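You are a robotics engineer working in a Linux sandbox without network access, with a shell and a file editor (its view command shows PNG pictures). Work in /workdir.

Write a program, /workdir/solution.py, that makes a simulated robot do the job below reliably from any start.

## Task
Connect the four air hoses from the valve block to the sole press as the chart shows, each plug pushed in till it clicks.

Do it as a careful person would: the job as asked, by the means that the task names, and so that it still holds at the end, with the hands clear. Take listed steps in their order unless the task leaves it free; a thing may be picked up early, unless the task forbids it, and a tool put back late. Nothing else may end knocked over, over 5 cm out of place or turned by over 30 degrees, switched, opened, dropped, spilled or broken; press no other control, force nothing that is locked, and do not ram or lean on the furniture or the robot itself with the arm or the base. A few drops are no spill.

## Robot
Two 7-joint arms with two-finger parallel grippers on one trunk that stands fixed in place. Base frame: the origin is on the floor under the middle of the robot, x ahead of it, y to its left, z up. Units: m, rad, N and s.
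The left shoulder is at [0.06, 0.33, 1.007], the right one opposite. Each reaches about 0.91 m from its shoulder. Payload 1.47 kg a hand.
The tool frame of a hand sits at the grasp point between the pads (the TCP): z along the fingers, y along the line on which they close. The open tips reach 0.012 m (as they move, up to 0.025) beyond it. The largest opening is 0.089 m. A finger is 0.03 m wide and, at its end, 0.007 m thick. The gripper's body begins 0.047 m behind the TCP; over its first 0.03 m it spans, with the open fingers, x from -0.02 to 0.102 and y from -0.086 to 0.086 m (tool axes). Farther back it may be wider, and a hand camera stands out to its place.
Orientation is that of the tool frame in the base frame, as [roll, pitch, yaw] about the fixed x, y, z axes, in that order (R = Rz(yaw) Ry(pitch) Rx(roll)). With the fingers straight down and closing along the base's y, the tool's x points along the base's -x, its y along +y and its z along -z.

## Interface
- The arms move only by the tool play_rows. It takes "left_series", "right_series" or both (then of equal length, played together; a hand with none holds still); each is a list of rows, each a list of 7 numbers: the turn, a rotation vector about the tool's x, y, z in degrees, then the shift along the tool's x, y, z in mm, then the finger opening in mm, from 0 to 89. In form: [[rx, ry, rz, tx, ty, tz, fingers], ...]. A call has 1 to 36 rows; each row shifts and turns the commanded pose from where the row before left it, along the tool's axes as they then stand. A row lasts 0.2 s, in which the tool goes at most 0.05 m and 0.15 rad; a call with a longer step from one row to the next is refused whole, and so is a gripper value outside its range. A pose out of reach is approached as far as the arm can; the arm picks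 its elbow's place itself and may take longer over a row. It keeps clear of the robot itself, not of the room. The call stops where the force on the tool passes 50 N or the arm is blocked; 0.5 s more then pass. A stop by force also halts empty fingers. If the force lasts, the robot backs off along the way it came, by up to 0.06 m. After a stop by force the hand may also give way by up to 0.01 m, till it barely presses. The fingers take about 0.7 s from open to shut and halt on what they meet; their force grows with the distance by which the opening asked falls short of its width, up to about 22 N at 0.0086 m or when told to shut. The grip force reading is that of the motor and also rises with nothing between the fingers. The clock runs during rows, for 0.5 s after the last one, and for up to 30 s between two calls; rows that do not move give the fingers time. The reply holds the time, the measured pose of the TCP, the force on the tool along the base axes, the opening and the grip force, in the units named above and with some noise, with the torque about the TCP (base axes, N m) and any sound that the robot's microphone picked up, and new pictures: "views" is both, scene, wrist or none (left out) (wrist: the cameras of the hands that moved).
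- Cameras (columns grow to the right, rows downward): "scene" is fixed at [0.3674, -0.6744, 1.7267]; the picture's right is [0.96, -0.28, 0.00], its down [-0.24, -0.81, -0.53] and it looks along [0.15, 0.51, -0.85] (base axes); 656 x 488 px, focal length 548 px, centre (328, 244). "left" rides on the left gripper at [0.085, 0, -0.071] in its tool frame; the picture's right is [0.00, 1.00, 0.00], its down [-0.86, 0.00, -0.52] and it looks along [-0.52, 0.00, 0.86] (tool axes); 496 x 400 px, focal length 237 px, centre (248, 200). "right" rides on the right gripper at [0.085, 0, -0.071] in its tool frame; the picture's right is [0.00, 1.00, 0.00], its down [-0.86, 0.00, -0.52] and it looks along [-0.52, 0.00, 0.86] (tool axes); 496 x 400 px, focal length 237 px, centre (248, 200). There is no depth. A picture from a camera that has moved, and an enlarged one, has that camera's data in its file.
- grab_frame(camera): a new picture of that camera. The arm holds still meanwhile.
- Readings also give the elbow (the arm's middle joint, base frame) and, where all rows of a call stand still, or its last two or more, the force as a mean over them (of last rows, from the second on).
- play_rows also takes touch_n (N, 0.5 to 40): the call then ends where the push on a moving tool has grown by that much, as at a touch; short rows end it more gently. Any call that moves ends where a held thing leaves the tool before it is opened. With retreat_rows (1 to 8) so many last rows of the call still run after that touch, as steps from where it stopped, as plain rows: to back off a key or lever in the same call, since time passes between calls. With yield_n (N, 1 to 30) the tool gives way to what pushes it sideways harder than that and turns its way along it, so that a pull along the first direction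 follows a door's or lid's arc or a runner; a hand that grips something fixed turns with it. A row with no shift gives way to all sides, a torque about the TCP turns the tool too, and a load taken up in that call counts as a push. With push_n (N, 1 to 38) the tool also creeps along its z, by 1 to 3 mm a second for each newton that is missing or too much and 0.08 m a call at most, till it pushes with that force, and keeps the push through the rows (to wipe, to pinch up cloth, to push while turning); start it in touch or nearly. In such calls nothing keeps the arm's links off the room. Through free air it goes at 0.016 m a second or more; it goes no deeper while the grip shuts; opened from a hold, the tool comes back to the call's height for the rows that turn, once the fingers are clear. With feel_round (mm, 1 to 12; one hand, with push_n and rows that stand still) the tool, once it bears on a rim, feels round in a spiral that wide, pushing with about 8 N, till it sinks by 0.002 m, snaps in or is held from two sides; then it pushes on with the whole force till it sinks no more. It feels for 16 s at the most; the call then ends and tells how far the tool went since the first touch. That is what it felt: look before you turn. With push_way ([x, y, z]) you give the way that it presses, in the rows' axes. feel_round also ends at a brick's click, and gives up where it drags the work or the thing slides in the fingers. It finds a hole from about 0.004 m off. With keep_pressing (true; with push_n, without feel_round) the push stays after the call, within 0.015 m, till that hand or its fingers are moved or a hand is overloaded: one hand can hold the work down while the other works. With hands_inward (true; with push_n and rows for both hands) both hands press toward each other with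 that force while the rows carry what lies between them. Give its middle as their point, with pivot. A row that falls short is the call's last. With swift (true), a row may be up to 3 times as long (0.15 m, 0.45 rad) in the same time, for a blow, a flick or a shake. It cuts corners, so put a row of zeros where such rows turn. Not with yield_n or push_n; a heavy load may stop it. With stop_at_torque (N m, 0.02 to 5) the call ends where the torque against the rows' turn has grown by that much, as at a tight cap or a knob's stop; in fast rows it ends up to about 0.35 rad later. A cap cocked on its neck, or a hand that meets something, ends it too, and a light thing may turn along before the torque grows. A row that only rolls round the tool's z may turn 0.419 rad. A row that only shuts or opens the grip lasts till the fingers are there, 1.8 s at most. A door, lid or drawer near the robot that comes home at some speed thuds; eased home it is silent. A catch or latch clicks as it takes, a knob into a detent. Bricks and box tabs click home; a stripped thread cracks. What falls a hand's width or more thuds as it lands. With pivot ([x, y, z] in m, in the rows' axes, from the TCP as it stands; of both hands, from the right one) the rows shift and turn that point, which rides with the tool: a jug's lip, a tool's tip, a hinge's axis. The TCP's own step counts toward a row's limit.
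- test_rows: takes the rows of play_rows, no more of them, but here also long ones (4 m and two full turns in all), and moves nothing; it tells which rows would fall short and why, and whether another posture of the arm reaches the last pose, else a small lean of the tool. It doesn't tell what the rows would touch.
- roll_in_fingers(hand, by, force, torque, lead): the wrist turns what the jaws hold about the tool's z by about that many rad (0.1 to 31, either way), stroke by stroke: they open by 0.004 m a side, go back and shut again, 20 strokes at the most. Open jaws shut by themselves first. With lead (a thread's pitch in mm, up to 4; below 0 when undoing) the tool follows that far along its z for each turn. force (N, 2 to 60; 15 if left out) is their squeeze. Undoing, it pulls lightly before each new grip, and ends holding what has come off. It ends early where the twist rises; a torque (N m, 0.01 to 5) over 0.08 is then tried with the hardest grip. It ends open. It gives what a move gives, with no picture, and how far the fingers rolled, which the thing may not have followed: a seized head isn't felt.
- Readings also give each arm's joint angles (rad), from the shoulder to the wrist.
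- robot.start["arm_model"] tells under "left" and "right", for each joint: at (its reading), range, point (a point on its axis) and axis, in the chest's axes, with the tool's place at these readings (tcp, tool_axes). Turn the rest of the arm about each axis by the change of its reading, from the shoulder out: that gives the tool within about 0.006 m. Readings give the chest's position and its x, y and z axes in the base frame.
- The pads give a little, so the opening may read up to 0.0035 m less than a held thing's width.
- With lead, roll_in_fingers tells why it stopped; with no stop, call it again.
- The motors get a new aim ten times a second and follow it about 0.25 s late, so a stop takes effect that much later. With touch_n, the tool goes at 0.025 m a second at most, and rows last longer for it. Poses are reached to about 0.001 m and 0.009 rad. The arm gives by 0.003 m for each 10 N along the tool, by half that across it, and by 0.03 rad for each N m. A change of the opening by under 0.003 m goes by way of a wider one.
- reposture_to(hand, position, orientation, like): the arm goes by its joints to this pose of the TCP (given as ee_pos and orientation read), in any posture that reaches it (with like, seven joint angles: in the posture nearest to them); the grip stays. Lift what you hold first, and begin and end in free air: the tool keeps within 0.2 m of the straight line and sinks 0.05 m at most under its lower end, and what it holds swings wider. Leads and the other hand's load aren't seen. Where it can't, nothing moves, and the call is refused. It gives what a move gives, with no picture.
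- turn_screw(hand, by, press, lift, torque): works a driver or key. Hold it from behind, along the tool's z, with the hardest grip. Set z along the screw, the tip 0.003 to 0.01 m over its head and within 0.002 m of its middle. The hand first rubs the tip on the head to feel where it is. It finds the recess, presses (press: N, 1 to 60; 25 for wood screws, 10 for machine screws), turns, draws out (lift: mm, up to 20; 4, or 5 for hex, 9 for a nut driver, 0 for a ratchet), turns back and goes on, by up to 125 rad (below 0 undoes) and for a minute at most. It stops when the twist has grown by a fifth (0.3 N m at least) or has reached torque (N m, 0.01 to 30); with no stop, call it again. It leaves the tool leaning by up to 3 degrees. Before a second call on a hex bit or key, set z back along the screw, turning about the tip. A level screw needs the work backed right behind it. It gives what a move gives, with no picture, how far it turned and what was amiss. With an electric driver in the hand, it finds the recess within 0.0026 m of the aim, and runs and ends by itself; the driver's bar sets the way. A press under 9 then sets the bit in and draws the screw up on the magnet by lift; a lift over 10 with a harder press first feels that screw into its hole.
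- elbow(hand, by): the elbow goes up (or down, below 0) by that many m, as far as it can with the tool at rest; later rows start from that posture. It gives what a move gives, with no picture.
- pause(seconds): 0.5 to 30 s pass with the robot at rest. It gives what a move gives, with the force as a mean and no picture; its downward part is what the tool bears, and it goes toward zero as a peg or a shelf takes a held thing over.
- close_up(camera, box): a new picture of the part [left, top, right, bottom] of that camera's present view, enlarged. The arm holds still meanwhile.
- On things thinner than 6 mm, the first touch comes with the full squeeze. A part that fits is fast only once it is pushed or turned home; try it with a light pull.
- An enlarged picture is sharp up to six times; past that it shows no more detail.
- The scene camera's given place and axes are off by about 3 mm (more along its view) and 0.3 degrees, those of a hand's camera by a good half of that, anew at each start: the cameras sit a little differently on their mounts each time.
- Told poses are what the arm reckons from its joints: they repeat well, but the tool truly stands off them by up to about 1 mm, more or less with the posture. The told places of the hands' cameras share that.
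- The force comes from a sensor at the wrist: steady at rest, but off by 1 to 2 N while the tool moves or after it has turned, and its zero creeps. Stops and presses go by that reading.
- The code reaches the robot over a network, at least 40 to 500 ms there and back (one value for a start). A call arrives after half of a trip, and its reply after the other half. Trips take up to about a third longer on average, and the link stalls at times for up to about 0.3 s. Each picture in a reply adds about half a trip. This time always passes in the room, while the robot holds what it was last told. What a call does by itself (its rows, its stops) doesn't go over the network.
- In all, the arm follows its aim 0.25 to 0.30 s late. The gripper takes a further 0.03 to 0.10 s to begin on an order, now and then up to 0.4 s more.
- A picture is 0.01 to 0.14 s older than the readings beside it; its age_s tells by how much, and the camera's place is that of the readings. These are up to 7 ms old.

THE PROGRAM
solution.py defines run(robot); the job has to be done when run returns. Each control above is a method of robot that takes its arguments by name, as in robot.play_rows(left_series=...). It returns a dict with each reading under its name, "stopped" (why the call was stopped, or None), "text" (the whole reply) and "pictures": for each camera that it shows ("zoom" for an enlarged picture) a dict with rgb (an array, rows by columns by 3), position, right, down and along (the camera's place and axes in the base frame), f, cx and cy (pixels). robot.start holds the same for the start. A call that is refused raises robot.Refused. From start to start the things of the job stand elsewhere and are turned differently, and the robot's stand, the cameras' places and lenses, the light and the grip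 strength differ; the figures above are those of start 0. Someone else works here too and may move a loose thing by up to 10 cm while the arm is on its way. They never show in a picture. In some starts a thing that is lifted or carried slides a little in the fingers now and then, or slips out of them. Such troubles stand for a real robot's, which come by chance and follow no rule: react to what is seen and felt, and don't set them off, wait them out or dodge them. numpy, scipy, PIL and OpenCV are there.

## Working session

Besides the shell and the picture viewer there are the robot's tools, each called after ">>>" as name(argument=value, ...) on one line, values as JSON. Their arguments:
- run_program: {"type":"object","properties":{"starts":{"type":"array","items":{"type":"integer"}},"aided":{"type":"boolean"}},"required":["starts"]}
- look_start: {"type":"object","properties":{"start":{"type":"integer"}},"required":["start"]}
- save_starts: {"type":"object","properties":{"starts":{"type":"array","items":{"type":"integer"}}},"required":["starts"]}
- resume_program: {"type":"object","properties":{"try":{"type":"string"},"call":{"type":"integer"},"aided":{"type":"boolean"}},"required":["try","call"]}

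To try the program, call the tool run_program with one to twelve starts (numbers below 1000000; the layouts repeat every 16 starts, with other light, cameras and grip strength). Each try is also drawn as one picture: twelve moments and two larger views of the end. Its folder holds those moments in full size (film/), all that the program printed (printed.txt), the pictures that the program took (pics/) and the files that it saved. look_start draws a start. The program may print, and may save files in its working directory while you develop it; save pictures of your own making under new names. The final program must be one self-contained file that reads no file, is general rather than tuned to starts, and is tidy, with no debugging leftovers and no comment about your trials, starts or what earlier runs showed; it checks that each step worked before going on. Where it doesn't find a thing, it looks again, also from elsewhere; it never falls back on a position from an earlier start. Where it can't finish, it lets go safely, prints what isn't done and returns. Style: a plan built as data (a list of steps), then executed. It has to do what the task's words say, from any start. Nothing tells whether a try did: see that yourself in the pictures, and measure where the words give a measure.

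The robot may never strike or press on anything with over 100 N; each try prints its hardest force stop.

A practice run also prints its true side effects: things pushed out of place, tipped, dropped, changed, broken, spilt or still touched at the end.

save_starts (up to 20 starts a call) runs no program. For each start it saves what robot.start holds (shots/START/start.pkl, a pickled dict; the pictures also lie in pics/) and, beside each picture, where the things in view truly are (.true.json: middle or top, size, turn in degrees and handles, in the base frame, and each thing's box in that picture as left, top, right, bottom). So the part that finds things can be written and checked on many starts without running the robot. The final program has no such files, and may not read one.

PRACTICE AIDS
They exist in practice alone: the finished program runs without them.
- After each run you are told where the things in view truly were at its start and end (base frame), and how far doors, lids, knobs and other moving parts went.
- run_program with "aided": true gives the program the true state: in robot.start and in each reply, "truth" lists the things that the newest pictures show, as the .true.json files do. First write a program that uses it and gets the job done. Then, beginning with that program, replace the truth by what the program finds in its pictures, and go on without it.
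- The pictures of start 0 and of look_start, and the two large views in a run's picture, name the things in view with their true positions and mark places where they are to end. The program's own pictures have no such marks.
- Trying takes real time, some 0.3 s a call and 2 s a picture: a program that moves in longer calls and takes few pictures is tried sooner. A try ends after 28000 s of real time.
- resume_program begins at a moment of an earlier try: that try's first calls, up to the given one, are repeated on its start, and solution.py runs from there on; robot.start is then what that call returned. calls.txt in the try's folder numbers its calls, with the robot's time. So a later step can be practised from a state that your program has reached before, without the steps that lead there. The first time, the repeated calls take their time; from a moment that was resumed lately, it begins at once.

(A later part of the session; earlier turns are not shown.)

>>> run_program(starts=[60,76,78,79,138,66,56,59,64,65,67,69])

```text
start 60: the program ran to its end; ended at 728 s after 367 calls; force stops 0; side effects: none; picture: runs/041_start60/film.png
truly, at the start (base frame, m): green air hose middle [0.441, 0.008, 0.744]; green hose plug middle [0.469, 0.272, 0.747], turned -41.0 degrees; green hose plug middle [0.358, -0.242, 0.747], turned -92.0 degrees; red air hose middle [0.546, 0.305, 0.743]; red hose plug middle [0.578, 0.5, 0.747], turned -152.0 degrees; red hose plug middle [0.515, 0.109, 0.747], turned -130.0 degrees; blue air hose middle [0.424, -0.047, 0.743]; blue hose plug middle [0.438, 0.249, 0.747], turned 178.0 degrees; blue hose plug middle [0.412, -0.341, 0.747], turned 161.0 degrees; yellow air hose middle [0.476, -0.118, 0.743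]; yellow hose plug middle [0.474, 0.089, 0.747], turned -136.0 degrees; yellow hose plug middle [0.477, -0.326, 0.747], turned -150.0 degrees
truly, at the end (base frame, m): green air hose middle [0.654, 0.118, 0.868]; green hose plug middle [0.604, 0.339, 0.81], turned 140.0 degrees; green hose plug middle [0.749, -0.089, 0.827], turned 141.0 degrees; red air hose middle [0.614, 0.193, 0.854]; red hose plug middle [0.604, 0.29, 0.811], turned -40.0 degrees; red hose plug middle [0.66, 0.083, 0.827], turned -90.0 degrees; blue air hose middle [0.601, -0.007, 0.851]; blue hose plug middle [0.604, 0.239, 0.811], turned 8.0 degrees; blue hose plug middle [0.663, -0.232, 0.827], turned -138.0 degrees; yellow air hose middle [0.622, 0.051, 0.875]; yellow hose plug middle [0.604, 0.19, 0.81], turned -42.0 degrees; yellow hose plug middle [0.57, -0.09, 0.828], turned -119.0 degrees
All four hoses are connected.
calls 365 clock 727.7 real 611

start 76: the program ran to its end; ended at 784 s after 418 calls; force stops 0; side effects: none; picture: runs/041_start76/film.png
truly, at the start (base frame, m): green air hose middle [0.441, 0.008, 0.744]; green hose plug middle [0.469, 0.272, 0.747], turned -41.0 degrees; green hose plug middle [0.358, -0.242, 0.747], turned -92.0 degrees; red air hose middle [0.546, 0.305, 0.743]; red hose plug middle [0.578, 0.5, 0.747], turned -152.0 degrees; red hose plug middle [0.515, 0.109, 0.747], turned -130.0 degrees; blue air hose middle [0.424, -0.047, 0.743]; blue hose plug middle [0.438, 0.249, 0.747], turned 178.0 degrees; blue hose plug middle [0.412, -0.341, 0.747], turned 161.0 degrees; yellow air hose middle [0.476, -0.119, 0.743]; yellow hose plug middle [0.474, 0.089, 0.747], turned -136.0 degrees; yellow hose plug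 middle [0.476, -0.326, 0.747], turned -150.0 degrees
truly, at the end (base frame, m): green air hose middle [0.653, 0.116, 0.869]; green hose plug middle [0.604, 0.339, 0.811], turned 140.0 degrees; green hose plug middle [0.75, -0.09, 0.826], turned 140.0 degrees; red air hose middle [0.61, 0.187, 0.851]; red hose plug middle [0.604, 0.29, 0.812], turned -40.0 degrees; red hose plug middle [0.66, 0.082, 0.827], turned -69.0 degrees; blue air hose middle [0.599, -0.006, 0.853]; blue hose plug middle [0.604, 0.239, 0.811], turned 10.0 degrees; blue hose plug middle [0.663, -0.232, 0.828], turned -139.0 degrees; yellow air hose middle [0.62, 0.047, 0.878]; yellow hose plug middle [0.604, 0.19, 0.811], turned -61.0 degrees; yellow hose plug middle [0.57, -0.09, 0.827], turned -120.0 degrees
Setback: the green plug doesn't lie as it was seen.
All four hoses are connected.
calls 416 clock 783.5 real 664

start 78: the program ran to its end; ended at 2409 s after 1042 calls; force stops 2, the hardest at 50 N; side effects: none; picture: runs/041_start78/film.png
truly, at the start (base frame, m): green air hose middle [0.471, 0.012, 0.743]; green hose plug middle [0.473, 0.277, 0.747], turned 91.0 degrees; green hose plug middle [0.402, -0.238, 0.747], turned -29.0 degrees; red air hose middle [0.516, 0.065, 0.743]; red hose plug middle [0.526, 0.262, 0.747], turned -129.0 degrees; red hose plug middle [0.497, -0.131, 0.748], turned -103.0 degrees; blue air hose middle [0.504, -0.192, 0.744]; blue hose plug middle [0.491, 0.103, 0.748], turned -93.0 degrees; blue hose plug middle [0.528, -0.489, 0.747], turned -171.0 degrees; yellow air hose middle [0.5, -0.185, 0.745]; yellow hose plug middle [0.523, 0.018, 0.747], turned -4.0 degrees; yellow hose plug middle [0.498,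 -0.39, 0.747], turned -143.0 degrees
truly, at the end (base frame, m): green air hose middle [0.684, -0.024, 0.864]; green hose plug middle [0.604, 0.189, 0.812], turned -46.0 degrees; green hose plug middle [0.75, -0.24, 0.826], turned -161.0 degrees; red air hose middle [0.574, 0.014, 0.839]; red hose plug middle [0.604, 0.14, 0.812], turned -84.0 degrees; red hose plug middle [0.532, -0.143, 0.753], turned 165.0 degrees; blue air hose middle [0.588, -0.154, 0.831]; blue hose plug middle [0.604, 0.088, 0.811], turned -73.0 degrees; blue hose plug middle [0.663, -0.382, 0.829], turned -125.0 degrees; yellow air hose middle [0.555, -0.1, 0.829]; yellow hose plug middle [0.604, 0.04, 0.812], turned -40.0 degrees; yellow hose plug middle [0.57, -0.241, 0.829], turned -85.0 degrees
Setback: the red plug doesn't lie as it was seen.
Setback: the right fingers shut on nothing.
Setback: the red plug doesn't lie as it was seen.
Setback: the red plug doesn't lie as it was seen.
Setback: the right fingers shut on nothing.
Setback: the red plug doesn't lie as it was seen.
Setback: the red plug doesn't lie as it was seen.
Setback: the red plug doesn't lie as it was seen.
Setback: the right fingers shut on nothing.
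Setback: the right fingers shut on nothing.
Setback: the red plug doesn't lie as it was seen.
Setback: the red plug doesn't lie as it was seen.
Not done: red to HEEL.
calls 1040 clock 2408.7 real 1987

start 79: the program ran to its end; ended at 765 s after 370 calls; force stops 0; side effects: none; picture: runs/041_start79/film.png
truly, at the start (base frame, m): green air hose middle [0.4, 0.018, 0.743]; green hose plug middle [0.404, 0.285, 0.747], turned -4.0 degrees; green hose plug middle [0.398, -0.25, 0.747], turned 1.0 degrees; red air hose middle [0.495, 0.069, 0.743]; red hose plug middle [0.491, 0.267, 0.747], turned 99.0 degrees; red hose plug middle [0.496, -0.129, 0.747], turned 172.0 degrees; blue air hose middle [0.483, -0.151, 0.747]; blue hose plug middle [0.436, 0.142, 0.747], turned 171.0 degrees; blue hose plug middle [0.513, -0.446, 0.747], turned 116.0 degrees; yellow air hose middle [0.477, -0.211, 0.748]; yellow hose plug middle [0.478, -0.007, 0.748], turned -82.0 degrees; yellow hose plug middle [0.461, -0.417, 0.747], turned -168.0 degrees
truly, at the end (base frame, m): green air hose middle [0.681, 0.026, 0.877]; green hose plug middle [0.604, 0.239, 0.811], turned -49.0 degrees; green hose plug middle [0.749, -0.19, 0.826], turned -161.0 degrees; red air hose middle [0.678, 0.095, 0.875]; red hose plug middle [0.604, 0.19, 0.811], turned -50.0 degrees; red hose plug middle [0.66, -0.017, 0.826], turned -151.0 degrees; blue air hose middle [0.598, -0.11, 0.844]; blue hose plug middle [0.604, 0.139, 0.811], turned -22.0 degrees; blue hose plug middle [0.664, -0.333, 0.826], turned -141.0 degrees; yellow air hose middle [0.583, -0.056, 0.837]; yellow hose plug middle [0.604, 0.09, 0.811], turned -70.0 degrees; yellow hose plug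 middle [0.571, -0.19, 0.827], turned -129.0 degrees
Setback: another hose lies against the yellow plug.
All four hoses are connected.
calls 369 clock 764.6 real 600

start 138: the program ran to its end; ended at 1015 s after 520 calls; force stops 0; side effects: none; picture: runs/041_start138/film.png
truly, at the start (base frame, m): green air hose middle [0.511, -0.036, 0.744]; green hose plug middle [0.488, 0.231, 0.747], turned 97.0 degrees; green hose plug middle [0.553, -0.3, 0.747], turned 27.0 degrees; red air hose middle [0.584, 0.066, 0.743]; red hose plug middle [0.601, 0.263, 0.747], turned -148.0 degrees; red hose plug middle [0.569, -0.131, 0.747], turned -125.0 degrees; blue air hose middle [0.531, -0.255, 0.745]; blue hose plug middle [0.47, 0.036, 0.747], turned 178.0 degrees; blue hose plug middle [0.586, -0.546, 0.747], turned 37.0 degrees; yellow air hose middle [0.53, -0.254, 0.749]; yellow hose plug middle [0.526, -0.048, 0.747], turned 179.0 degrees; yellow hose plug middle [0.557, -0.46, 0.747], turned 7.0 degrees
truly, at the end (base frame, m): green air hose middle [0.707, -0.03, 0.863]; green hose plug middle [0.654, 0.189, 0.811], turned 130.0 degrees; green hose plug middle [0.8, -0.24, 0.827], turned 21.0 degrees; red air hose middle [0.647, 0.023, 0.853]; red hose plug middle [0.654, 0.14, 0.811], turned -72.0 degrees; red hose plug middle [0.71, -0.067, 0.827], turned -159.0 degrees; blue air hose middle [0.673, -0.15, 0.862]; blue hose plug middle [0.654, 0.09, 0.81], turned -71.0 degrees; blue hose plug middle [0.714, -0.383, 0.826], turned -9.0 degrees; yellow air hose middle [0.674, -0.107, 0.858]; yellow hose plug middle [0.654, 0.039, 0.81], turned 156.0 degrees; yellow hose plug middle [0.62, -0.24, 0.828], turned 4.0 degrees
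Setback: another hose lies against the blue plug.
Setback: the right fingers shut on nothing.
All four hoses are connected.
calls 520 clock 1014.7 real 817

start 66: the program ran to its end; ended at 837 s after 408 calls; force stops 0; side effects: none; picture: runs/041_start66/film.png
truly, at the start (base frame, m): green air hose middle [0.374, 0.172, 0.744]; green hose plug middle [0.416, 0.435, 0.747], turned -150.0 degrees; green hose plug middle [0.33, -0.09, 0.747], turned 24.0 degrees; red air hose middle [0.466, 0.222, 0.743]; red hose plug middle [0.464, 0.42, 0.747], turned -142.0 degrees; red hose plug middle [0.469, 0.024, 0.747], turned -120.0 degrees; blue air hose middle [0.379, -0.054, 0.743]; blue hose plug middle [0.407, 0.24, 0.748], turned -105.0 degrees; blue hose plug middle [0.37, -0.351, 0.747], turned -170.0 degrees; yellow air hose middle [0.414, -0.219, 0.743]; yellow hose plug middle [0.403, -0.011, 0.747], turned -134.0 degrees; yellow hose plug middle [0.423, -0.426, 0.747], turned -147.0 degrees
truly, at the end (base frame, m): green air hose middle [0.609, 0.119, 0.864]; green hose plug middle [0.554, 0.338, 0.811], turned -30.0 degrees; green hose plug middle [0.699, -0.09, 0.826], turned -162.0 degrees; red air hose middle [0.542, 0.173, 0.865]; red hose plug middle [0.553, 0.29, 0.811], turned -40.0 degrees; red hose plug middle [0.61, 0.082, 0.826], turned -130.0 degrees; blue air hose middle [0.549, -0.01, 0.841]; blue hose plug middle [0.554, 0.239, 0.811], turned -52.0 degrees; blue hose plug middle [0.613, -0.232, 0.827], turned -137.0 degrees; yellow air hose middle [0.523, 0.042, 0.824]; yellow hose plug middle [0.554, 0.189, 0.811], turned -81.0 degrees; yellow hose plug middle [0.52, -0.09, 0.827], turned -111.0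 degrees
Setback: the right fingers shut on nothing.
All four hoses are connected.
calls 406 clock 837.4 real 677

start 56: the program ran to its end; ended at 681 s after 358 calls; force stops 0; side effects: none; picture: runs/041_start56/film.png
truly, at the start (base frame, m): green air hose middle [0.449, -0.019, 0.743]; green hose plug middle [0.435, 0.248, 0.747], turned 0.0 degrees; green hose plug middle [0.465, -0.287, 0.747], turned 5.0 degrees; red air hose middle [0.559, 0.12, 0.743]; red hose plug middle [0.559, 0.317, 0.747], turned -143.0 degrees; red hose plug middle [0.561, -0.078, 0.747], turned -120.0 degrees; blue air hose middle [0.485, -0.142, 0.743]; blue hose plug middle [0.483, 0.156, 0.747], turned 171.0 degrees; blue hose plug middle [0.487, -0.44, 0.747], turned 171.0 degrees; yellow air hose middle [0.531, -0.22, 0.743]; yellow hose plug middle [0.538, -0.013, 0.747], turned -139.0 degrees; yellow hose plug middle [0.523, -0.428, 0.747], turned -152.0 degrees
truly, at the end (base frame, m): green air hose middle [0.732, 0.027, 0.878]; green hose plug middle [0.654, 0.239, 0.81], turned -50.0 degrees; green hose plug middle [0.8, -0.19, 0.826], turned -150.0 degrees; red air hose middle [0.729, 0.094, 0.876]; red hose plug middle [0.654, 0.19, 0.811], turned -65.0 degrees; red hose plug middle [0.71, -0.017, 0.827], turned -155.0 degrees; blue air hose middle [0.645, -0.109, 0.846]; blue hose plug middle [0.654, 0.138, 0.811], turned -2.0 degrees; blue hose plug middle [0.714, -0.332, 0.826], turned -138.0 degrees; yellow air hose middle [0.629, -0.055, 0.842]; yellow hose plug middle [0.654, 0.09, 0.811], turned -22.0 degrees; yellow hose plug middle [0.62, -0.19, 0.827], turned -120.0 degrees
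All four hoses are connected.
calls 358 clock 680.6 real 540

start 59: the program ran to its end; ended at 759 s after 400 calls; force stops 0; side effects: none; picture: runs/041_start59/film.png
truly, at the start (base frame, m): green air hose middle [0.564, 0.076, 0.743]; green hose plug middle [0.576, 0.343, 0.747], turned -6.0 degrees; green hose plug middle [0.553, -0.192, 0.747], turned -1.0 degrees; red air hose middle [0.535, 0.198, 0.743]; red hose plug middle [0.526, 0.396, 0.747], turned -140.0 degrees; red hose plug middle [0.546, 0.001, 0.747], turned -121.0 degrees; blue air hose middle [0.476, -0.07, 0.743]; blue hose plug middle [0.497, 0.227, 0.747], turned 167.0 degrees; blue hose plug middle [0.455, -0.367, 0.747], turned 167.0 degrees; yellow air hose middle [0.534, -0.193, 0.743]; yellow hose plug middle [0.507, 0.013, 0.747], turned -130.0 degrees; yellow hose plug middle [0.56, -0.399, 0.747], turned -145.0 degrees
truly, at the end (base frame, m): green air hose middle [0.73, 0.129, 0.873]; green hose plug middle [0.654, 0.339, 0.811], turned 67.0 degrees; green hose plug middle [0.799, -0.089, 0.827], turned -132.0 degrees; red air hose middle [0.727, 0.195, 0.865]; red hose plug middle [0.654, 0.29, 0.81], turned -50.0 degrees; red hose plug middle [0.71, 0.083, 0.827], turned -140.0 degrees; blue air hose middle [0.644, -0.009, 0.843]; blue hose plug middle [0.654, 0.239, 0.812], turned 8.0 degrees; blue hose plug middle [0.714, -0.233, 0.826], turned -128.0 degrees; yellow air hose middle [0.646, 0.05, 0.9]; yellow hose plug middle [0.654, 0.19, 0.81], turned -83.0 degrees; yellow hose plug middle [0.62, -0.09, 0.827], turned -111.0 degrees
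All four hoses are connected.
calls 400 clock 759.0 real 597

start 64: the program ran to its end; ended at 878 s after 407 calls; force stops 0; side effects: none; picture: runs/041_start64/film.png
truly, at the start (base frame, m): green air hose middle [0.513, 0.108, 0.743]; green hose plug middle [0.475, 0.364, 0.747], turned -6.0 degrees; green hose plug middle [0.55, -0.151, 0.747], turned -8.0 degrees; red air hose middle [0.566, 0.103, 0.743]; red hose plug middle [0.566, 0.3, 0.747], turned -139.0 degrees; red hose plug middle [0.565, -0.095, 0.747], turned -127.0 degrees; blue air hose middle [0.48, 0.001, 0.743]; blue hose plug middle [0.534, 0.293, 0.747], turned 176.0 degrees; blue hose plug middle [0.456, -0.293, 0.747], turned 148.0 degrees; yellow air hose middle [0.523, -0.271, 0.743]; yellow hose plug middle [0.506, -0.064, 0.747], turned -132.0 degrees; yellow hose plug middle [0.539, -0.479, 0.747], turned -146.0 degrees
truly, at the end (base frame, m): green air hose middle [0.734, 0.026, 0.871]; green hose plug middle [0.654, 0.239, 0.812], turned -42.0 degrees; green hose plug middle [0.8, -0.19, 0.827], turned -160.0 degrees; red air hose middle [0.695, 0.076, 0.837]; red hose plug middle [0.654, 0.19, 0.811], turned -65.0 degrees; red hose plug middle [0.71, -0.017, 0.826], turned -149.0 degrees; blue air hose middle [0.721, -0.095, 0.845]; blue hose plug middle [0.654, 0.139, 0.811], turned -61.0 degrees; blue hose plug middle [0.714, -0.333, 0.826], turned -149.0 degrees; yellow air hose middle [0.678, -0.052, 0.874]; yellow hose plug middle [0.654, 0.09, 0.811], turned -82.0 degrees; yellow hose plug middle [0.62, -0.19, 0.826], turned -120.0 degrees
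All four hoses are connected.
calls 407 clock 877.5 real 695

start 65: the program ran to its end; ended at 691 s after 372 calls; force stops 0; side effects: none; picture: runs/041_start65/film.png
truly, at the start (base frame, m): green air hose middle [0.45, -0.089, 0.743]; green hose plug middle [0.449, 0.178, 0.747], turned -3.0 degrees; green hose plug middle [0.454, -0.357, 0.747], turned 2.0 degrees; red air hose middle [0.55, 0.031, 0.743]; red hose plug middle [0.551, 0.229, 0.747], turned -143.0 degrees; red hose plug middle [0.55, -0.167, 0.747], turned -121.0 degrees; blue air hose middle [0.471, -0.182, 0.743]; blue hose plug middle [0.488, 0.115, 0.747], turned 167.0 degrees; blue hose plug middle [0.454, -0.48, 0.747], turned 168.0 degrees; yellow air hose middle [0.511, -0.204, 0.743]; yellow hose plug middle [0.51, 0.003, 0.747], turned -137.0 degrees; yellow hose plug middle [0.511, -0.412, 0.747], turned -150.0 degrees
truly, at the end (base frame, m): green air hose middle [0.731, -0.021, 0.878]; green hose plug middle [0.655, 0.189, 0.81], turned 92.0 degrees; green hose plug middle [0.799, -0.239, 0.827], turned -158.0 degrees; red air hose middle [0.718, 0.054, 0.88]; red hose plug middle [0.654, 0.14, 0.81], turned -47.0 degrees; red hose plug middle [0.71, -0.067, 0.826], turned -87.0 degrees; blue air hose middle [0.645, -0.156, 0.842]; blue hose plug middle [0.654, 0.089, 0.81], turned 36.0 degrees; blue hose plug middle [0.713, -0.382, 0.827], turned -126.0 degrees; yellow air hose middle [0.653, -0.095, 0.905]; yellow hose plug middle [0.654, 0.039, 0.814], turned -32.0 degrees; yellow hose plug middle [0.621, -0.239, 0.828], turned -130.0 degrees
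Setback: the red hose is caught.
All four hoses are connected.
calls 372 clock 691.3 real 568

start 67: the program ran to its end; ended at 936 s after 469 calls; force stops 0; side effects: none; picture: runs/041_start67/film.png
truly, at the start (base frame, m): green air hose middle [0.5, 0.262, 0.747]; green hose plug middle [0.458, 0.513, 0.747], turned 1.0 degrees; green hose plug middle [0.411, 0.11, 0.747], turned 83.0 degrees; red air hose middle [0.567, 0.292, 0.743]; red hose plug middle [0.566, 0.49, 0.747], turned -147.0 degrees; red hose plug middle [0.567, 0.094, 0.747], turned -146.0 degrees; blue air hose middle [0.479, 0.117, 0.743]; blue hose plug middle [0.509, 0.412, 0.748], turned -102.0 degrees; blue hose plug middle [0.455, -0.18, 0.747], turned 175.0 degrees; yellow air hose middle [0.574, 0.025, 0.743]; yellow hose plug middle [0.579, 0.233, 0.747], turned -148.0 degrees; yellow hose plug middle [0.569, -0.183, 0.747], turned -157.0 degrees
truly, at the end (base frame, m): green air hose middle [0.704, 0.17, 0.861]; green hose plug middle [0.654, 0.388, 0.811], turned 151.0 degrees; green hose plug middle [0.8, -0.04, 0.826], turned -51.0 degrees; red air hose middle [0.667, 0.233, 0.866]; red hose plug middle [0.654, 0.34, 0.81], turned -41.0 degrees; red hose plug middle [0.71, 0.133, 0.827], turned -178.0 degrees; blue air hose middle [0.647, 0.044, 0.847]; blue hose plug middle [0.654, 0.289, 0.811], turned -41.0 degrees; blue hose plug middle [0.713, -0.182, 0.827], turned -124.0 degrees; yellow air hose middle [0.609, 0.095, 0.861]; yellow hose plug middle [0.654, 0.239, 0.811], turned -108.0 degrees; yellow hose plug middle [0.621, -0.041, 0.827], turned -108.0 degrees
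Setback: the left hand fell short.
Setback: the green plug doesn't lie as it was seen.
All four hoses are connected.
calls 469 clock 936.4 real 814

start 69: the program ran to its end; ended at 863 s after 389 calls; force stops 0; side effects: none; picture: runs/041_start69/film.png
truly, at the start (base frame, m): green air hose middle [0.349, 0.234, 0.743]; green hose plug middle [0.372, 0.501, 0.747], turned -8.0 degrees; green hose plug middle [0.327, -0.033, 0.747], turned -3.0 degrees; red air hose middle [0.453, 0.248, 0.743]; red hose plug middle [0.463, 0.446, 0.747], turned -146.0 degrees; red hose plug middle [0.445, 0.051, 0.747], turned -123.0 degrees; blue air hose middle [0.399, 0.152, 0.743]; blue hose plug middle [0.414, 0.45, 0.747], turned 167.0 degrees; blue hose plug middle [0.383, -0.145, 0.747], turned 168.0 degrees; yellow air hose middle [0.465, 0.001, 0.743]; yellow hose plug middle [0.487, 0.208, 0.747], turned -143.0 degrees; yellow hose plug middle [0.442, -0.205, 0.747], turned -156.0 degrees
truly, at the end (base frame, m): green air hose middle [0.631, 0.176, 0.883]; green hose plug middle [0.554, 0.389, 0.811], turned -50.0 degrees; green hose plug middle [0.7, -0.04, 0.826], turned -160.0 degrees; red air hose middle [0.624, 0.24, 0.891]; red hose plug middle [0.554, 0.34, 0.811], turned -40.0 degrees; red hose plug middle [0.61, 0.133, 0.828], turned 171.0 degrees; blue air hose middle [0.601, 0.052, 0.858]; blue hose plug middle [0.554, 0.29, 0.81], turned -41.0 degrees; blue hose plug middle [0.614, -0.183, 0.827], turned -132.0 degrees; yellow air hose middle [0.553, 0.102, 0.898]; yellow hose plug middle [0.554, 0.24, 0.811], turned -70.0 degrees; yellow hose plug middle [0.52, -0.04, 0.827], turned -110.0 degrees
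All four hoses are connected.
calls 388 clock 862.5 real 624
```

```bash
cd /workdir && bash dev/check.sh 041; cat dev/check.sh; cat dev/brief.sh; bash dev/brief.sh 041_start78 200 400 | head -330
```

```text
== 041_start138: snaps 8; hhhhhhhh; steps 19; 
== 041_start56: snaps 8; hhhhhhhh; steps 10; 
== 041_start59: snaps 8; hhhhhhhh; steps 12;    #266 play_rows stopped in row 18 (left hand): the held thing left the tool; the commanded pose is now the measured one HEARD thud [] 
== 041_start60: snaps 8; hhhhhhhh; steps 11; 
== 041_start64: snaps 8; hhhhhjhhh; steps 10; 
== 041_start65: snaps 8; hhhhhhhh; steps 9; 
== 041_start66: snaps 8; hhhhhhhh; steps 13; 
== 041_start67: snaps 8; hhhhhhhh; steps 15; 
== 041_start69: snaps 8; hhhhhhhh; steps 11; 
== 041_start76: snaps 8; hhhhhhhh; steps 13; 
== 041_start78: snaps 7; hhhhhhh; steps 38;    #211 play_rows None HEARD thud [] 
== 041_start79: snaps 8; hhhhhhhh; steps 10; 
#!/bin/bash
for d in /workdir/runs/$1*; do echo "== $(basename $d): snaps $(grep -c 'HEARD.*snap' $d/trace.txt); $(grep 'push_home' $d/trace.txt | awk '{print substr($NF,1,1)}' | tr -d '\n'); steps $(grep -c STEP $d/trace.txt); $(grep 'HEARD' $d/trace.txt | grep -v 'HEARD snap \[' | tr '\n' ' ')"; done
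#!/bin/bash
# brief.sh RUNGLOB : the notable lines of tries
for d in /workdir/runs/$1*; do echo "== $d"; grep -E "STEP|Setback|REFUSED|HEARD|stopped|False|None$|Not done|All four|No hose|calls|Trace|Error|rake ->|removals|short" $d/trace.txt | grep -vE "None HEARD snap \[\]|as much as was asked.* got  \[\]|plug_in -> False|inspect ->" | cut -c1-${2:-170} | awk '/STEP/{printf "%s %s%s%s ", $1,$4,$5,""; nl=1; next} {if(nl)print ""; nl=0; print}' | head -${3:-40}; done
== /workdir/runs/041_start78
#22 ('yellow','OUTER', #60 ('yellow','4', #61 ('yellow','4', 
  #68 t=129 removals -> [R(right c-1.0 l-88 s0), R(left c-1.0 l-88 s0), R(left c-1.0 l88 s0), R(right c-1.0 l88 s0)]
  #82 t=168 lay_down -> None
#86 ('yellow','4', #129 ('blue','TOE', #166 ('blue','3', #167 ('blue','3', 
  #174 t=366 removals -> [R(right c-1.1 l-88 s0), R(right c-1.1 l88 s0), R(left c-1.1 l88 s0), R(left c-1.1 l-88 s0)]
  #188 t=405 lay_down -> None
#192 ('blue','3', 
   #211 play_rows None HEARD thud []
#238 ('red','2', #279 ('red','HEEL', #285 ('red','HEEL', 
  #299 t=612 removals -> []
  #299 t=612 lay_aside -> False
  #302 t=612 removals -> [R(right c0.8 l-70 s0), R(left c0.8 l40 s0), R(right c0.8 l88 s0), R(left c0.9 l40 s0)]
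  #317 t=656 lay_down -> None
#321 ('red','HEEL', 
   #331 play_rows stopped in row 5 (right hand): the force on the tool passed its limit at 50 N (the readings are from after the stop); the commanded pose is now the measured one  []
  #332 t=700 rake -> True
#336 ('red','HEEL', 
  #363 t=762 removals -> [R(right c0.5 l88 s0), R(right c0.6 l-88 s0), R(right c0.7 l-70 s0), R(right c0.8 l88 s0)]
  #372 t=791 lay_down -> None
#376 ('red','HEEL', 
  #391 t=824 removals -> [R(right c1.6 l-50 s0), R(right c1.9 l-50 s0), R(right c2.2 l-50 s0)]
  #404 t=858 lay_down -> None
#410 ('red','HEEL', 
  #433 t=914 removals -> [R(right c0.3 l-70 s0), R(left c0.6 l50 s0), R(right c0.6 l-70 s0), R(right c0.8 l-70 s0)]
  #438 t=925 measure_plug red -> None
Setback: the red plug doesn't lie as it was seen.
#441 ('red','HEEL', 
  #445 t=944 measure_plug red -> None
  #447 t=948 measure_plug red -> None
  #449 t=952 measure_plug red -> None
  #479 t=1008 removals -> []
  #479 t=1008 removals -> []
  #479 t=1008 removals -> [R(right c0.7 l-88 s0), R(right c1.0 l-88 s0), R(right c1.3 l-88 s0)]
  #490 t=1039 lay_down -> None
#494 ('red','HEEL', 
  #524 t=1107 removals -> []
  #524 t=1107 removals -> [R(right c0.5 l-88 s0), R(right c0.6 l88 s0), R(right c0.7 l-70 s0), R(right c0.8 l-88 s0)]
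Setback: the right fingers shut on nothing.
#539 ('red','HEEL', 
  #569 t=1204 removals -> []
  #569 t=1204 removals -> []
  #569 t=1204 removals -> []
  #569 t=1204 removals -> [R(right c0.9 l-88 s0), R(right c0.9 l88 s0), R(right c1.0 l-70 s0), R(right c1.2 l-88 s0)]
  #578 t=1231 lay_down -> None
#584 ('green','1', #622 ('green','INNER', 
   #662 REFUSED reposture_to it found no way there; nothing moved
#668 ('red','HEEL', 
  #698 t=1498 removals -> []
  #698 t=1498 removals -> []
  #698 t=1498 removals -> [R(right c-0.8 l-88 s0), R(left c-0.8 l88 s0), R(left c-0.8 l-88 s0), R(right c-0.8 l88 s0)]
  #709 t=1535 lay_down -> None
#713 ('red','HEEL', 
  #716 t=1552 measure_plug red -> None
  #722 t=1569 measure_plug red -> None
Setback: the red plug doesn't lie as it was seen.
#725 ('red','HEEL', 
  #728 t=1586 measure_plug red -> None
  #731 t=1595 removals -> [R(right c-0.0 l-70 s0), R(right c0.0 l70 s0), R(right c0.1 l-70 s0), R(left c0.1 l70 s0)]
  #734 t=1601 measure_plug red -> None
Setback: the red plug doesn't lie as it was seen.
#737 ('red','HEEL', 
  #740 t=1616 measure_plug red -> None
  #743 t=1625 removals -> [R(right c-0.0 l-88 s0), R(right c0.0 l88 s0), R(right c0.0 l-70 s0), R(right c0.3 l-88 s0)]
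Setback: the right fingers shut on nothing.
#759 ('red','HEEL', 
  #762 t=1668 measure_plug red -> None
  #772 t=1698 rake -> True
#776 ('red','HEEL', 
  #780 t=1723 removals -> [R(right c0.5 l-70 s0), R(left c0.6 l-70 s0), R(right c0.8 l-70 s0), R(right c0.8 l-50 s0)]
Setback: the red plug doesn't lie as it was seen.
   #788 REFUSED reposture_to it found no way there; nothing moved
#794 ('red','HEEL', 
  #798 t=1772 removals -> []
  #798 t=1772 lay_aside -> False
  #805 t=1794 rake -> True
#809 ('red','HEEL', 
  #820 t=1832 removals -> []
  #820 t=1832 removals -> []
  #820 t=1832 removals -> []
  #820 t=1832 removals -> [R(right c-0.1 l-88 s0), R(right c-0.1 l88 s0), R(left c-0.0 l-88 s0), R(left c0.0 l88 s0)]
  #830 t=1867 lay_down -> None
#834 ('red','HEEL', 
  #843 t=1901 measure_plug red -> None
Setback: the red plug doesn't lie as it was seen.
#846 ('red','HEEL', 
  #877 t=1970 removals -> []
  #877 t=1970 removals -> []
  #877 t=1970 removals -> [R(right c0.5 l-88 s0), R(right c0.5 l88 s0), R(right c0.8 l-88 s0), R(right c0.8 l-70 s0)]
  #888 t=2001 lay_down -> None
#892 ('red','HEEL', 
  #896 t=2025 removals -> [R(right c0.2 l70 s0), R(left c0.3 l70 s0), R(right c0.3 l-70 s0), R(right c0.3 l-50 s0)]
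Setback: the red plug doesn't lie as it was seen.
#902 ('red','HEEL', 
  #906 t=2053 removals -> [R(right c-0.0 l-88 s0), R(right c0.0 l88 s0), R(right c0.1 l-70 s0), R(right c0.2 l-70 s0)]
Setback: the right fingers shut on nothing.
#931 ('red','HEEL', 
  #934 t=2117 measure_plug red -> None
  #936 t=2122 measure_plug red -> None
   #945 play_rows stopped in row 4 (right hand): the force on the tool passed its limit at 50 N (the readings are from after the stop); the commanded pose is now the measured one  []
  #946 t=2148 rake -> True
#950 ('red','HEEL', 
  #961 t=2186 removals -> []
  #961 t=2186 removals -> []
  #961 t=2186 removals -> [R(right c0.5 l88 s0), R(right c0.5 l-88 s0), R(right c0.8 l70 s0), R(right c0.8 l88 s0)]
Setback: the right fingers shut on nothing.
#976 ('red','HEEL', 
  #980 t=2242 removals -> [R(right c0.6 l-70 s0), R(left c0.7 l-70 s0), R(right c0.7 l-50 s0), R(right c0.9 l-50 s0)]
Setback: the red plug doesn't lie as it was seen.
#986 ('red','HEEL', 
  #990 t=2267 removals -> []
  #990 t=2267 lay_aside -> False
  #997 t=2290 rake -> True
#1001 ('red','HEEL', 
  #1004 t=2310 measure_plug red -> None
  #1007 t=2319 removals -> [R(right c-0.2 l-50 s0), R(right c-0.1 l-70 s0), R(right c-0.1 l-88 s0), R(left c-0.0 l88 s0)]
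  #1010 t=2325 measure_plug red -> None
Setback: the red plug doesn't lie as it was seen.
#1013 ('red','HEEL', 
  #1016 t=2340 measure_plug red -> None
  #1019 t=2349 removals -> []
  #1019 t=2349 lay_aside -> False
  #1026 t=2371 rake -> True
Not done: red to HEEL.
calls 1040 clock 2408.7 real 1987
```

View /workdir/runs/041_start78/film.png

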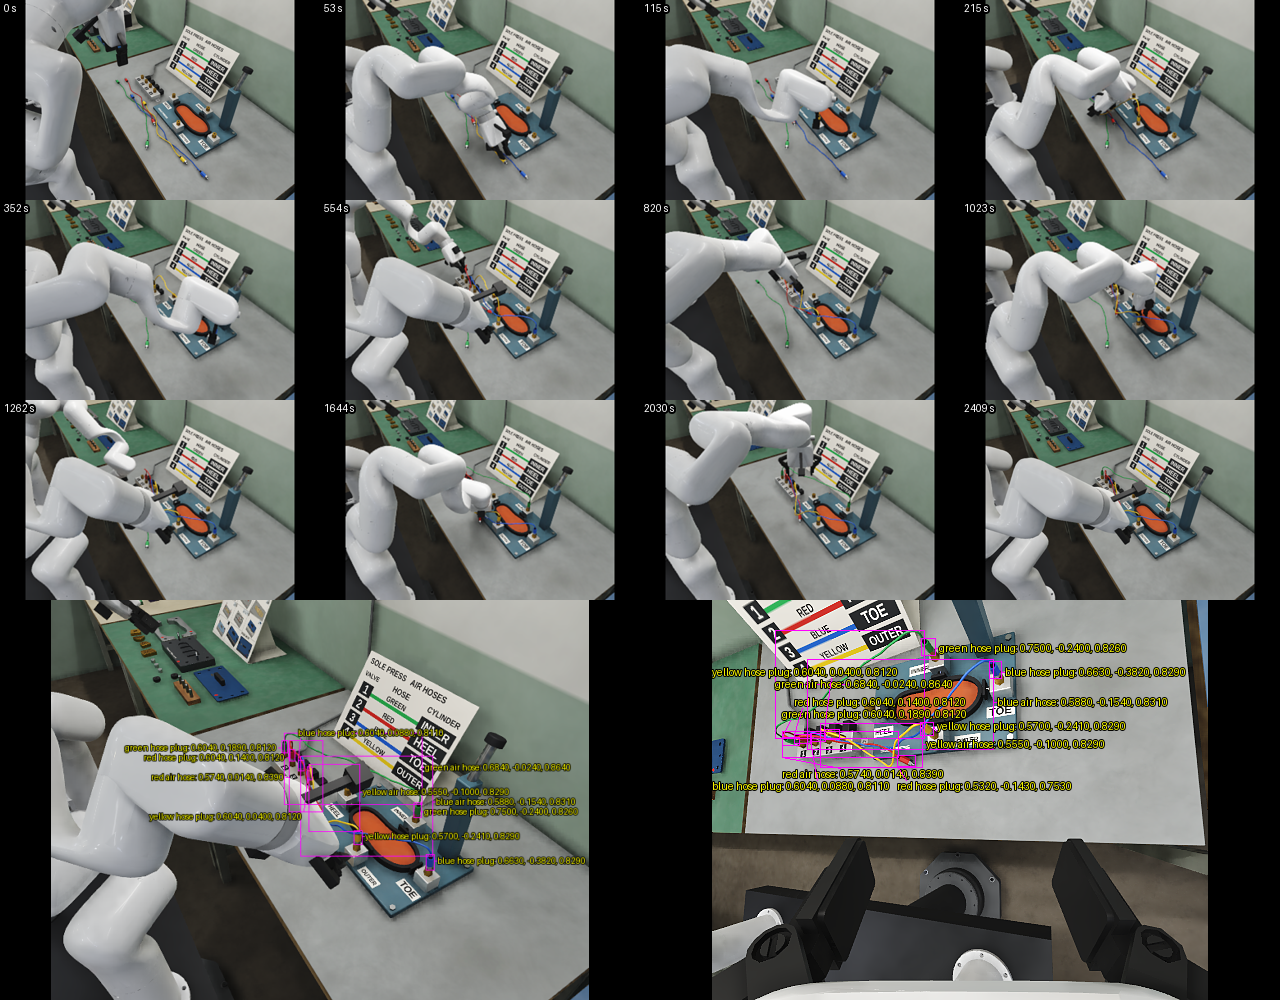

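```bash
cd /workdir && cat dev/p5_job.py | sed -n 1,330p
```

```text
# ---------------------------------------------------------------- the job

Step = namedtuple("Step", "colour port mate")      # mate: the port for the hose's other end

Plug = namedtuple("Plug", "place axes room")       # room: up to the nearest other hose

TRIES = (9, 15, 21, 27)                             # for each step, by the end of each round
LIGHT_TOUCH, SNAG, RIM_PUSH, HARDEST_PUSH = 3.0, 6.0, 6.5, 21.0
TUGS = (7.0, 9.0, 12.0)                             # too weak to pull a seated plug out
ON_RIM = 0.0075                                     # a wider gap under a plug's collar: the pin isn't in
NUDGES = [(0, 0), (0.0025, 0), (-0.0025, 0), (0, 0.002), (0, -0.002), (0.005, 0), (-0.005, 0)]
ENTRIES = (-0.03, 0.05, -0.04, 0.04)                # from the socket toward the hand


class Job:
    """What the robot knows of the job, and the actions that its steps are made of."""

    def __init__(self, robot):
        self.robot = robot
        self.arms = [Arm(robot, name) for name in HANDS]
        self.bench = None
        self.last_seen = {colour: [] for colour in COLOURS}
        self.tried = {colour: [] for colour in COLOURS}      # (action, how the plug lay)

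    # Getting about.

    def nearest_arms(self, point):
        return sorted(self.arms, key=lambda arm: length(arm.shoulder - point))

    def travel(self, arm, postures):
        """Take the first of the postures that the arm can get to without sweeping over the bench."""
        for joints in postures:
            if self.bench is None or self.bench.arm_gap(arm, np.linspace(arm.joints, joints, 15)[1:]) > 0.03:
                if arm.reposture(joints):
                    return True
        return False

    def is_low(self, arm):
        return self.bench is not None and arm.pose.place[2] < self.bench.level + STAGING - 0.03

    def rise(self, arm, *poses):
        """Go through the poses and on upward; tells whether the hand got clear of the hoses."""
        reach = poses[-1].place - arm.shoulder
        high = shifted(poses[-1], max(0, self.bench.level + STAGING + 0.02 - poses[-1].place[2]) * UP
                       - max(0, length(reach) - 0.55) / 2 * toward(heading(reach)))
        try:
            return not arm.move(*poses, arm.drawn_in(high), touch=SNAG)
        except Setback:
            return not self.is_low(arm)

    def unhook(self, arm, pull):
        """Give way to a hose that hangs on a finger and let it drop; tells whether the hand got clear."""
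        slack = shifted(arm.aim, 0.05 * toward(heading(pull)))
        if self.bench.leeway(slack, WIDE_OPEN) < 0.005 or arm.move(slack, touch=SNAG):
            return False
        arm.grip(WIDE_OPEN)
        return self.rise(arm, slack)

    def withdraw(self, arm):
        """Open the fingers and rise from among the hoses, by another way if one holds the hand."""
        if arm.opening < GRIP_OPENING:
            arm.grip(GRIP_OPENING)
        start, (_, aside, ahead), opening, free = arm.aim, arm.aim.axes.T, arm.opening, arm.force
        flat, inward = ahead * (1, 1, 0), toward(heading(arm.shoulder - start.place))
        ways = [(-ahead, then) for then in (-ahead, UP + flat, -3 * flat, UP + aside, UP - aside)]
        for count, (first, then) in enumerate(ways + [(UP, UP + inward), (UP, UP + aside), (UP, UP - aside)]):
            with contextlib.suppress(Setback):
                if count:
                    arm.opening = opening
                    arm.move(shifted(start, 0.03 * first), touch=SNAG)
                if (self.rise(arm, shifted(start, 0.03 * first), shifted(start, 0.03 * (first + then)))
                        or count % 2 and self.unhook(arm, arm.force - free)):
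                    return
        raise Setback(f"the {arm.name} hand is caught")

    def park(self, *arms):
        """Put the hands aside, where their cameras overlook the bench."""
        for arm in arms:
            if self.is_low(arm):
                self.withdraw(arm)
            if arm.opening < WIDE_OPEN:
                arm.grip(WIDE_OPEN)
            out = np.sign(arm.shoulder[1])
            rest = looking(np.array([0.38, out * 0.47, 1.24]), np.array([0.43, out * 0.28, BENCH_GUESS]))
            if length(arm.pose.place - rest.place) > 0.02 and not self.travel(arm, arm.postures(rest)):
                arm.move(Pose((arm.aim.place + rest.place) / 2, arm.aim.axes))
                if not self.travel(arm, arm.postures(rest)):
                    raise Setback(f"the {arm.name} hand finds no way aside")

    def look_from(self, eye, target, span):
        """A picture of target, clear of the fingers, or None if no camera gets to eye."""
        for arm, other in itertools.permutations(self.nearest_arms(target)):
            postures = arm.postures(looking(eye, target, 0.2))
            if postures:
                self.park(other)
                if self.travel(arm, postures):
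                    return arm.look(target, span)
        return None

    # Looking the job over.

    def survey(self):
        """Measure the fixtures and return the chart's rows."""
        self.park(*self.arms)
        views = []
        for arm in self.arms:
            self.calibrate(arm)
            views += [arm.look(), View(arm.first_shot, arm.gains)]
        scene = self.robot.start["pictures"]["scene"]
        views.append(View(scene, grey_gains(scene["rgb"])))
        valves, press = self.find_fixture(VALVE_BLOCK, views), self.find_fixture(SOLE_PRESS, views)
        self.bench = Bench(valves, press)
        middle = (valves.place + press.place) / 2
        for aside, span in ((0.07, 0.8), (0.18, 0.7), (-0.05, 0.7), (0.35, 0.9), (-0.25, 0.9)):
            view = self.look_from(middle + (-0.13, aside, 0.42), middle + (0.3, aside, 0.13), span)
            rows = view and read_chart(view)
            if rows:
                return rows
        raise Setback("the chart can't be read")

    def calibrate(self, arm):
        """Find how the hand's camera sits, holding the open fingers over the light bench top."""
        views = []
        for x, y in ((0.56, 0.4), (0.62, 0.25), (0.5, 0.12), (0.66, 0.45)):
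            eye = np.array([x, y * np.sign(arm.shoulder[1]), 1.18])
            if self.travel(arm, arm.postures(looking(eye, eye + (0.06, 0, -0.44)))):
                views.append(arm.look())
                offset = mount_offset(views)
                if offset is not None:
                    arm.offset = offset
                    break
        self.park(arm)

    def find_fixture(self, fixture, views):
        more = (self.look_from(np.array([0.5, y, 1.2]), np.array([0.65, y, BENCH_GUESS]), 0.8)
                for y in (0.1, -0.2, 0.35, -0.45))
        for view in itertools.chain(views, filter(None, more)):
            rough = spot_fixture(view, fixture, BENCH_GUESS)
            close = rough and self.look_from(rough.place + (-0.09, 0, 0.41), rough.place + 0.06 * UP, 0.47)
            exact = close and measure_fixture(close, fixture, spot_fixture(close, fixture, BENCH_GUESS) or rough)
            if exact:
                return exact
        raise Setback(f"the {fixture['name']} isn't to be seen")

    def loose_plugs(self, view, colour, level):
        """The plugs of this colour in a view, without the sockets and what is seated in them."""
        posts = np.array([port + rise * UP for name, port in self.bench.ports.items() for rise in (-0.01, 0, 0.02)
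                          if (self.bench.plugged.get(name) == colour if rise > 0 else colour == "yellow")])
        return [self.with_room(view, colour, plug) for plug in spot_plugs(view, colour, level)
                if length(plug.place - self.bench.ports["HEEL"]) < 0.75
                and np.all(length(np.cross(posts.reshape(-1, 3) - view.eye, unit(plug.place - view.eye))) > 0.011)]

    def loose_ends(self, colour):
        return 2 - list(self.bench.plugged.values()).count(colour)

    def lying_beside(self, colour):
        return [other for other in COLOURS if other != colour and self.loose_ends(other)]

    def with_room(self, view, colour, plug):
        return Plug(plug.place, plug.axes, room_beside(view, plug, self.lying_beside(colour)))

    def bench_views(self, near, closely):
        """Pictures of the bench from the parked hands; closely, from over each part of it too."""
        front, back = ([placed(self.bench.strip, (x, y, 0)) for y in (0, 0.35, -0.35)] for x in (0, 0.24))
        for spot in near + front + back:
            self.park(*self.arms)
            yield self.nearest_arms(spot)[0].look(spot, 0.5)
        for spot in front + back if closely else ():
            yield self.look_from(spot + (-0.1, 0, 0.44), spot, 0.5)

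    def find_plugs(self, colour, closely=False):
        """The loose plugs of one hose; closely, each is confirmed and measured from nearby."""
        wanted, found, tried = self.loose_ends(colour), [], []
        for view in filter(None, self.bench_views([plug.place for plug in self.last_seen[colour]], closely)):
            for plug in self.loose_plugs(view, colour, self.bench.level + FLAT):
                if view.shows(plug.place, 25) and is_new(plug, tried + found) and len(found) < wanted:
                    tried.append(plug)
                    if closely or self.bench.gap(plug.place) < 0.005:
                        plug = self.examine(colour, plug, view.eye)
                    if plug and is_new(plug, found):
                        found.append(plug)
            if len(found) == wanted:
                break
        self.park(*self.arms)
        self.last_seen[colour] = found
        return found

    def examine(self, colour, rough, eye):
        """The exact pose of a plug that was spotted from eye and may lie higher than it seemed."""
        spot = rough.place + 0.03 * unit(eye - rough.place)
        for over in ((-0.05, 0, 0.33), (-0.18, 0.03, 0.31), (0.04, -0.04, 0.34)):
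            view = self.look_from(spot + over, spot, 0.17)
            plug = view and self.measure_plug(view, colour, rough, (0, 0.04, 0.08, -0.04))
            if plug:
                return plug
        return None

    def measure_plug(self, view, colour, guess, rises=(0, 0.02, -0.02)):
        for rise in rises:
            plugs = self.loose_plugs(view, colour, guess.place[2] + rise)
            for rough in sorted(plugs, key=lambda plug: length(plug.place - guess.place))[:2]:
                plug = fit_plug(view, colour, rough)
                if plug:
                    return self.with_room(view, colour, plug)
        return None

    def inspect(self):
        """Strike those ports off the record over which the background shows in place of a plug."""
        body = np.array([[(0, y, z) for z in np.linspace(0.013, 0.025, 12)] for y in (-0.004, 0, 0.004)])
        for fixture, pose in self.bench.fixtures:
            doubtful = {name: [] for name in fixture["ports"] if name in self.bench.plugged}
            for eye in ((-0.27, 0, 0.37), (-0.31, 0.1, 0.35), (-0.25, -0.1, 0.39)):
                view = doubtful and self.look_from(pose.place + eye, pose.place + 0.08 * UP, 0.45)
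                for name, bare in list(doubtful.items()) if view else ():
                    coloured = cv2.dilate(np.max([view.mask(tint) for tint in TINTS], axis=0), np.ones((3, 3)))
                    bare.append(1 - view.read(coloured, self.bench.ports[name] + body).mean())
                    if view.read(view.mask(self.bench.plugged[name]), self.bench.ports[name] + body).mean() > 0.8:
                        del doubtful[name]
            for name, bare in doubtful.items():
                if bare and np.mean(bare) > 0.2:
                    del self.bench.plugged[name]

    # The plan.

    def plan(self, rows):
        """Two steps for each hose, from the press outward, so that no hand reaches over a hose to a valve."""
        rows = sorted(rows, key=lambda row: length(self.bench.ports[row[0]] - self.bench.ports["HEEL"]))
        return [step for valve, colour, cylinder in rows
                for step in (Step(colour, valve, cylinder), Step(colour, cylinder, valve))]

    def order_ends(self, steps, colour):
        """Put that end of a hose first in the plan which, as it lies now, disturbs the other end less."""
        plugs, first = self.find_plugs(colour), [step.colour for step in steps].index(colour)
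        steps[first:first + 2] = sorted(steps[first:first + 2], key=lambda step: self.disturbance(step, plugs))

    def ends_for(self, step, plugs):
        """The plug for this step, if it is among these, and the place of the hose's other end."""
        lead = self.bench.ports[step.port] - self.bench.ports[step.mate]
        if len(plugs) == 2:
            tail, head = sorted(plugs, key=lambda plug: plug.place @ lead)
            return head, tail.place
        if plugs and step.mate not in self.bench.plugged and plugs[0].axes[:, 2] @ lead < 0:
            return None, plugs[0].place
        return plugs[0] if plugs else None, self.bench.ports[step.mate]

    def disturbance(self, step, plugs):
        """A drawn tail follows the hose, but one that the springy hose pushes may leave the bench."""
        head, tail = self.ends_for(step, plugs)
        if len(plugs) < 2:
            return 0 if head else 1
        slack = length(head.place - tail) - ARCH_LOSS - length(self.bench.ports[step.port] - tail)
        room = max(0, placed(inverse(self.bench.strip), tail)[0] + 0.1)
        return 10 * max(0, 0.4 * slack - room) + max(0.3 * slack, -slack)

    # Taking a plug and laying it down.

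    def approach(self, colour, plug, route, shifts):
        """Bring the open fingers over a plug, looking at it on the way; returns it as it lies now."""
        arm, room = route.arm, 1
        for near, span, leeway in ((False, 0.22, 0.05), (True, 0.11, 0.015)):
            arm.opening = GRIP_OPENING if near else 2 * GRIP_OPENING
            grasp = self.grasp(colour, plug, route.lean, shifts)
            way = [shifted(grasp, rise * UP) for rise in (LIFT, 0.03)] if near else [lookout_for(arm, grasp)]
            arm.move(*way, still=1)
            before, plug = plug, self.measure_plug(arm.look(plug.place, span), colour, plug)
            if not plug or not lies_alike(plug, before, leeway):
                raise Setback(f"the {colour} plug doesn't lie as it was seen")
            room = min(room, plug.room)
        return plug._replace(room=room)

    def grasp(self, colour, plug, lean, shifts):
        """The grasp for a plug that the hand is on its way to; from here on the fingers feel their way."""
        grasp = self.bench.free_grasp(plug, lean, shifts, least=-0.002)
        if grasp is None:
            raise Setback(f"there is no room for the hand at the {colour} plug")
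        return grasp

    def pinch(self, arm, grasp, deeper):
        """Lower the fingers to a grasp, or so much deeper as nothing is in their way, and shut them."""
        if arm.move(shifted(grasp, 0.017 * UP), touch=2 * SNAG):
            raise Setback(f"something is in the way of the {arm.name} hand")
        arm.settle(arm.aim)
        bottom = shifted(arm.aim, -(0.017 + deeper) * UP)
        for _ in range(3):      # a hose or a plug that is touched too early may yet give way
            touched = arm.move(bottom, step=0.0015, touch=LIGHT_TOUCH)
            if not touched or arm.pose.place[2] < grasp.place[2] + 0.002 - min(0, deeper):
                break
        arm.move(shifted(arm.aim, (0.001 if touched else max(0, deeper) / 3) * UP))
        arm.grip(0)
        if deeper < 0 and arm.reading("grip_width") < FLAT + CORNER:      # only its top is between the pads
            arm.grip(GRIP_OPENING)
            arm.move(shifted(arm.aim, -0.002 * UP), step=0.001, touch=LIGHT_TOUCH)
            arm.grip(0)
        if arm.empty:
            raise Setback(f"the {arm.name} fingers shut on nothing")

    def measure_held(self, arm, colour, held, view):
        plug = fit_plug(view, colour, compose(arm.pose, in_pads(held)), held=True)
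        seen = plug and compose(inverse(arm.pose), plug)
        return seen if seen and grip_depth(seen) > 0 else in_pads(held)

    def carry(self, arm, colour, poses):
        """Bring a held plug through the poses; where a hose holds the hand back, go back and over it."""
        for tug in TUGS:
            caught = arm.move(*poses, step=0.03, swing=0.12, still=1, touch=tug)
            if not arm.holding:
                raise Setback(f"the {colour} plug slipped out of the fingers")
            if not caught:
                return
            rest = poses[max(0, nearest(poses, arm.aim) - 4):]
            rises = np.minimum(0.05, 0.02 * np.arange(len(rest)))[::-1]
            poses = rest[:1] + [shifted(pose, rise * UP) for pose, rise in zip(rest, rises)]
        raise Setback(f"the {colour} hose is caught")

    def lay_down(self, arm, poses):
        """Follow the rest of the poses and set down what the hand holds. An empty hand is turned
        fingers down, so that no hose stays lying on it."""
        arm.move(*poses[nearest(poses, arm.aim):], step=0.03, swing=0.12, touch=SNAG)
        if arm.empty:
            arm.move(Pose(arm.aim.place, axes_from(-UP, arm.aim.axes[:, 0])), still=2, touch=SNAG)
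        else:
            arm.move(shifted(arm.aim, -(LIFT + 0.002) * UP), step=0.003, touch=LIGHT_TOUCH)

    def set_out(self, routes):
        """The first of the routes to whose beginning its arm gets, or None."""
        return next((route for route in routes if self.travel(route.arm, [route.joints])), None)

    def clutter(self, colour):
```

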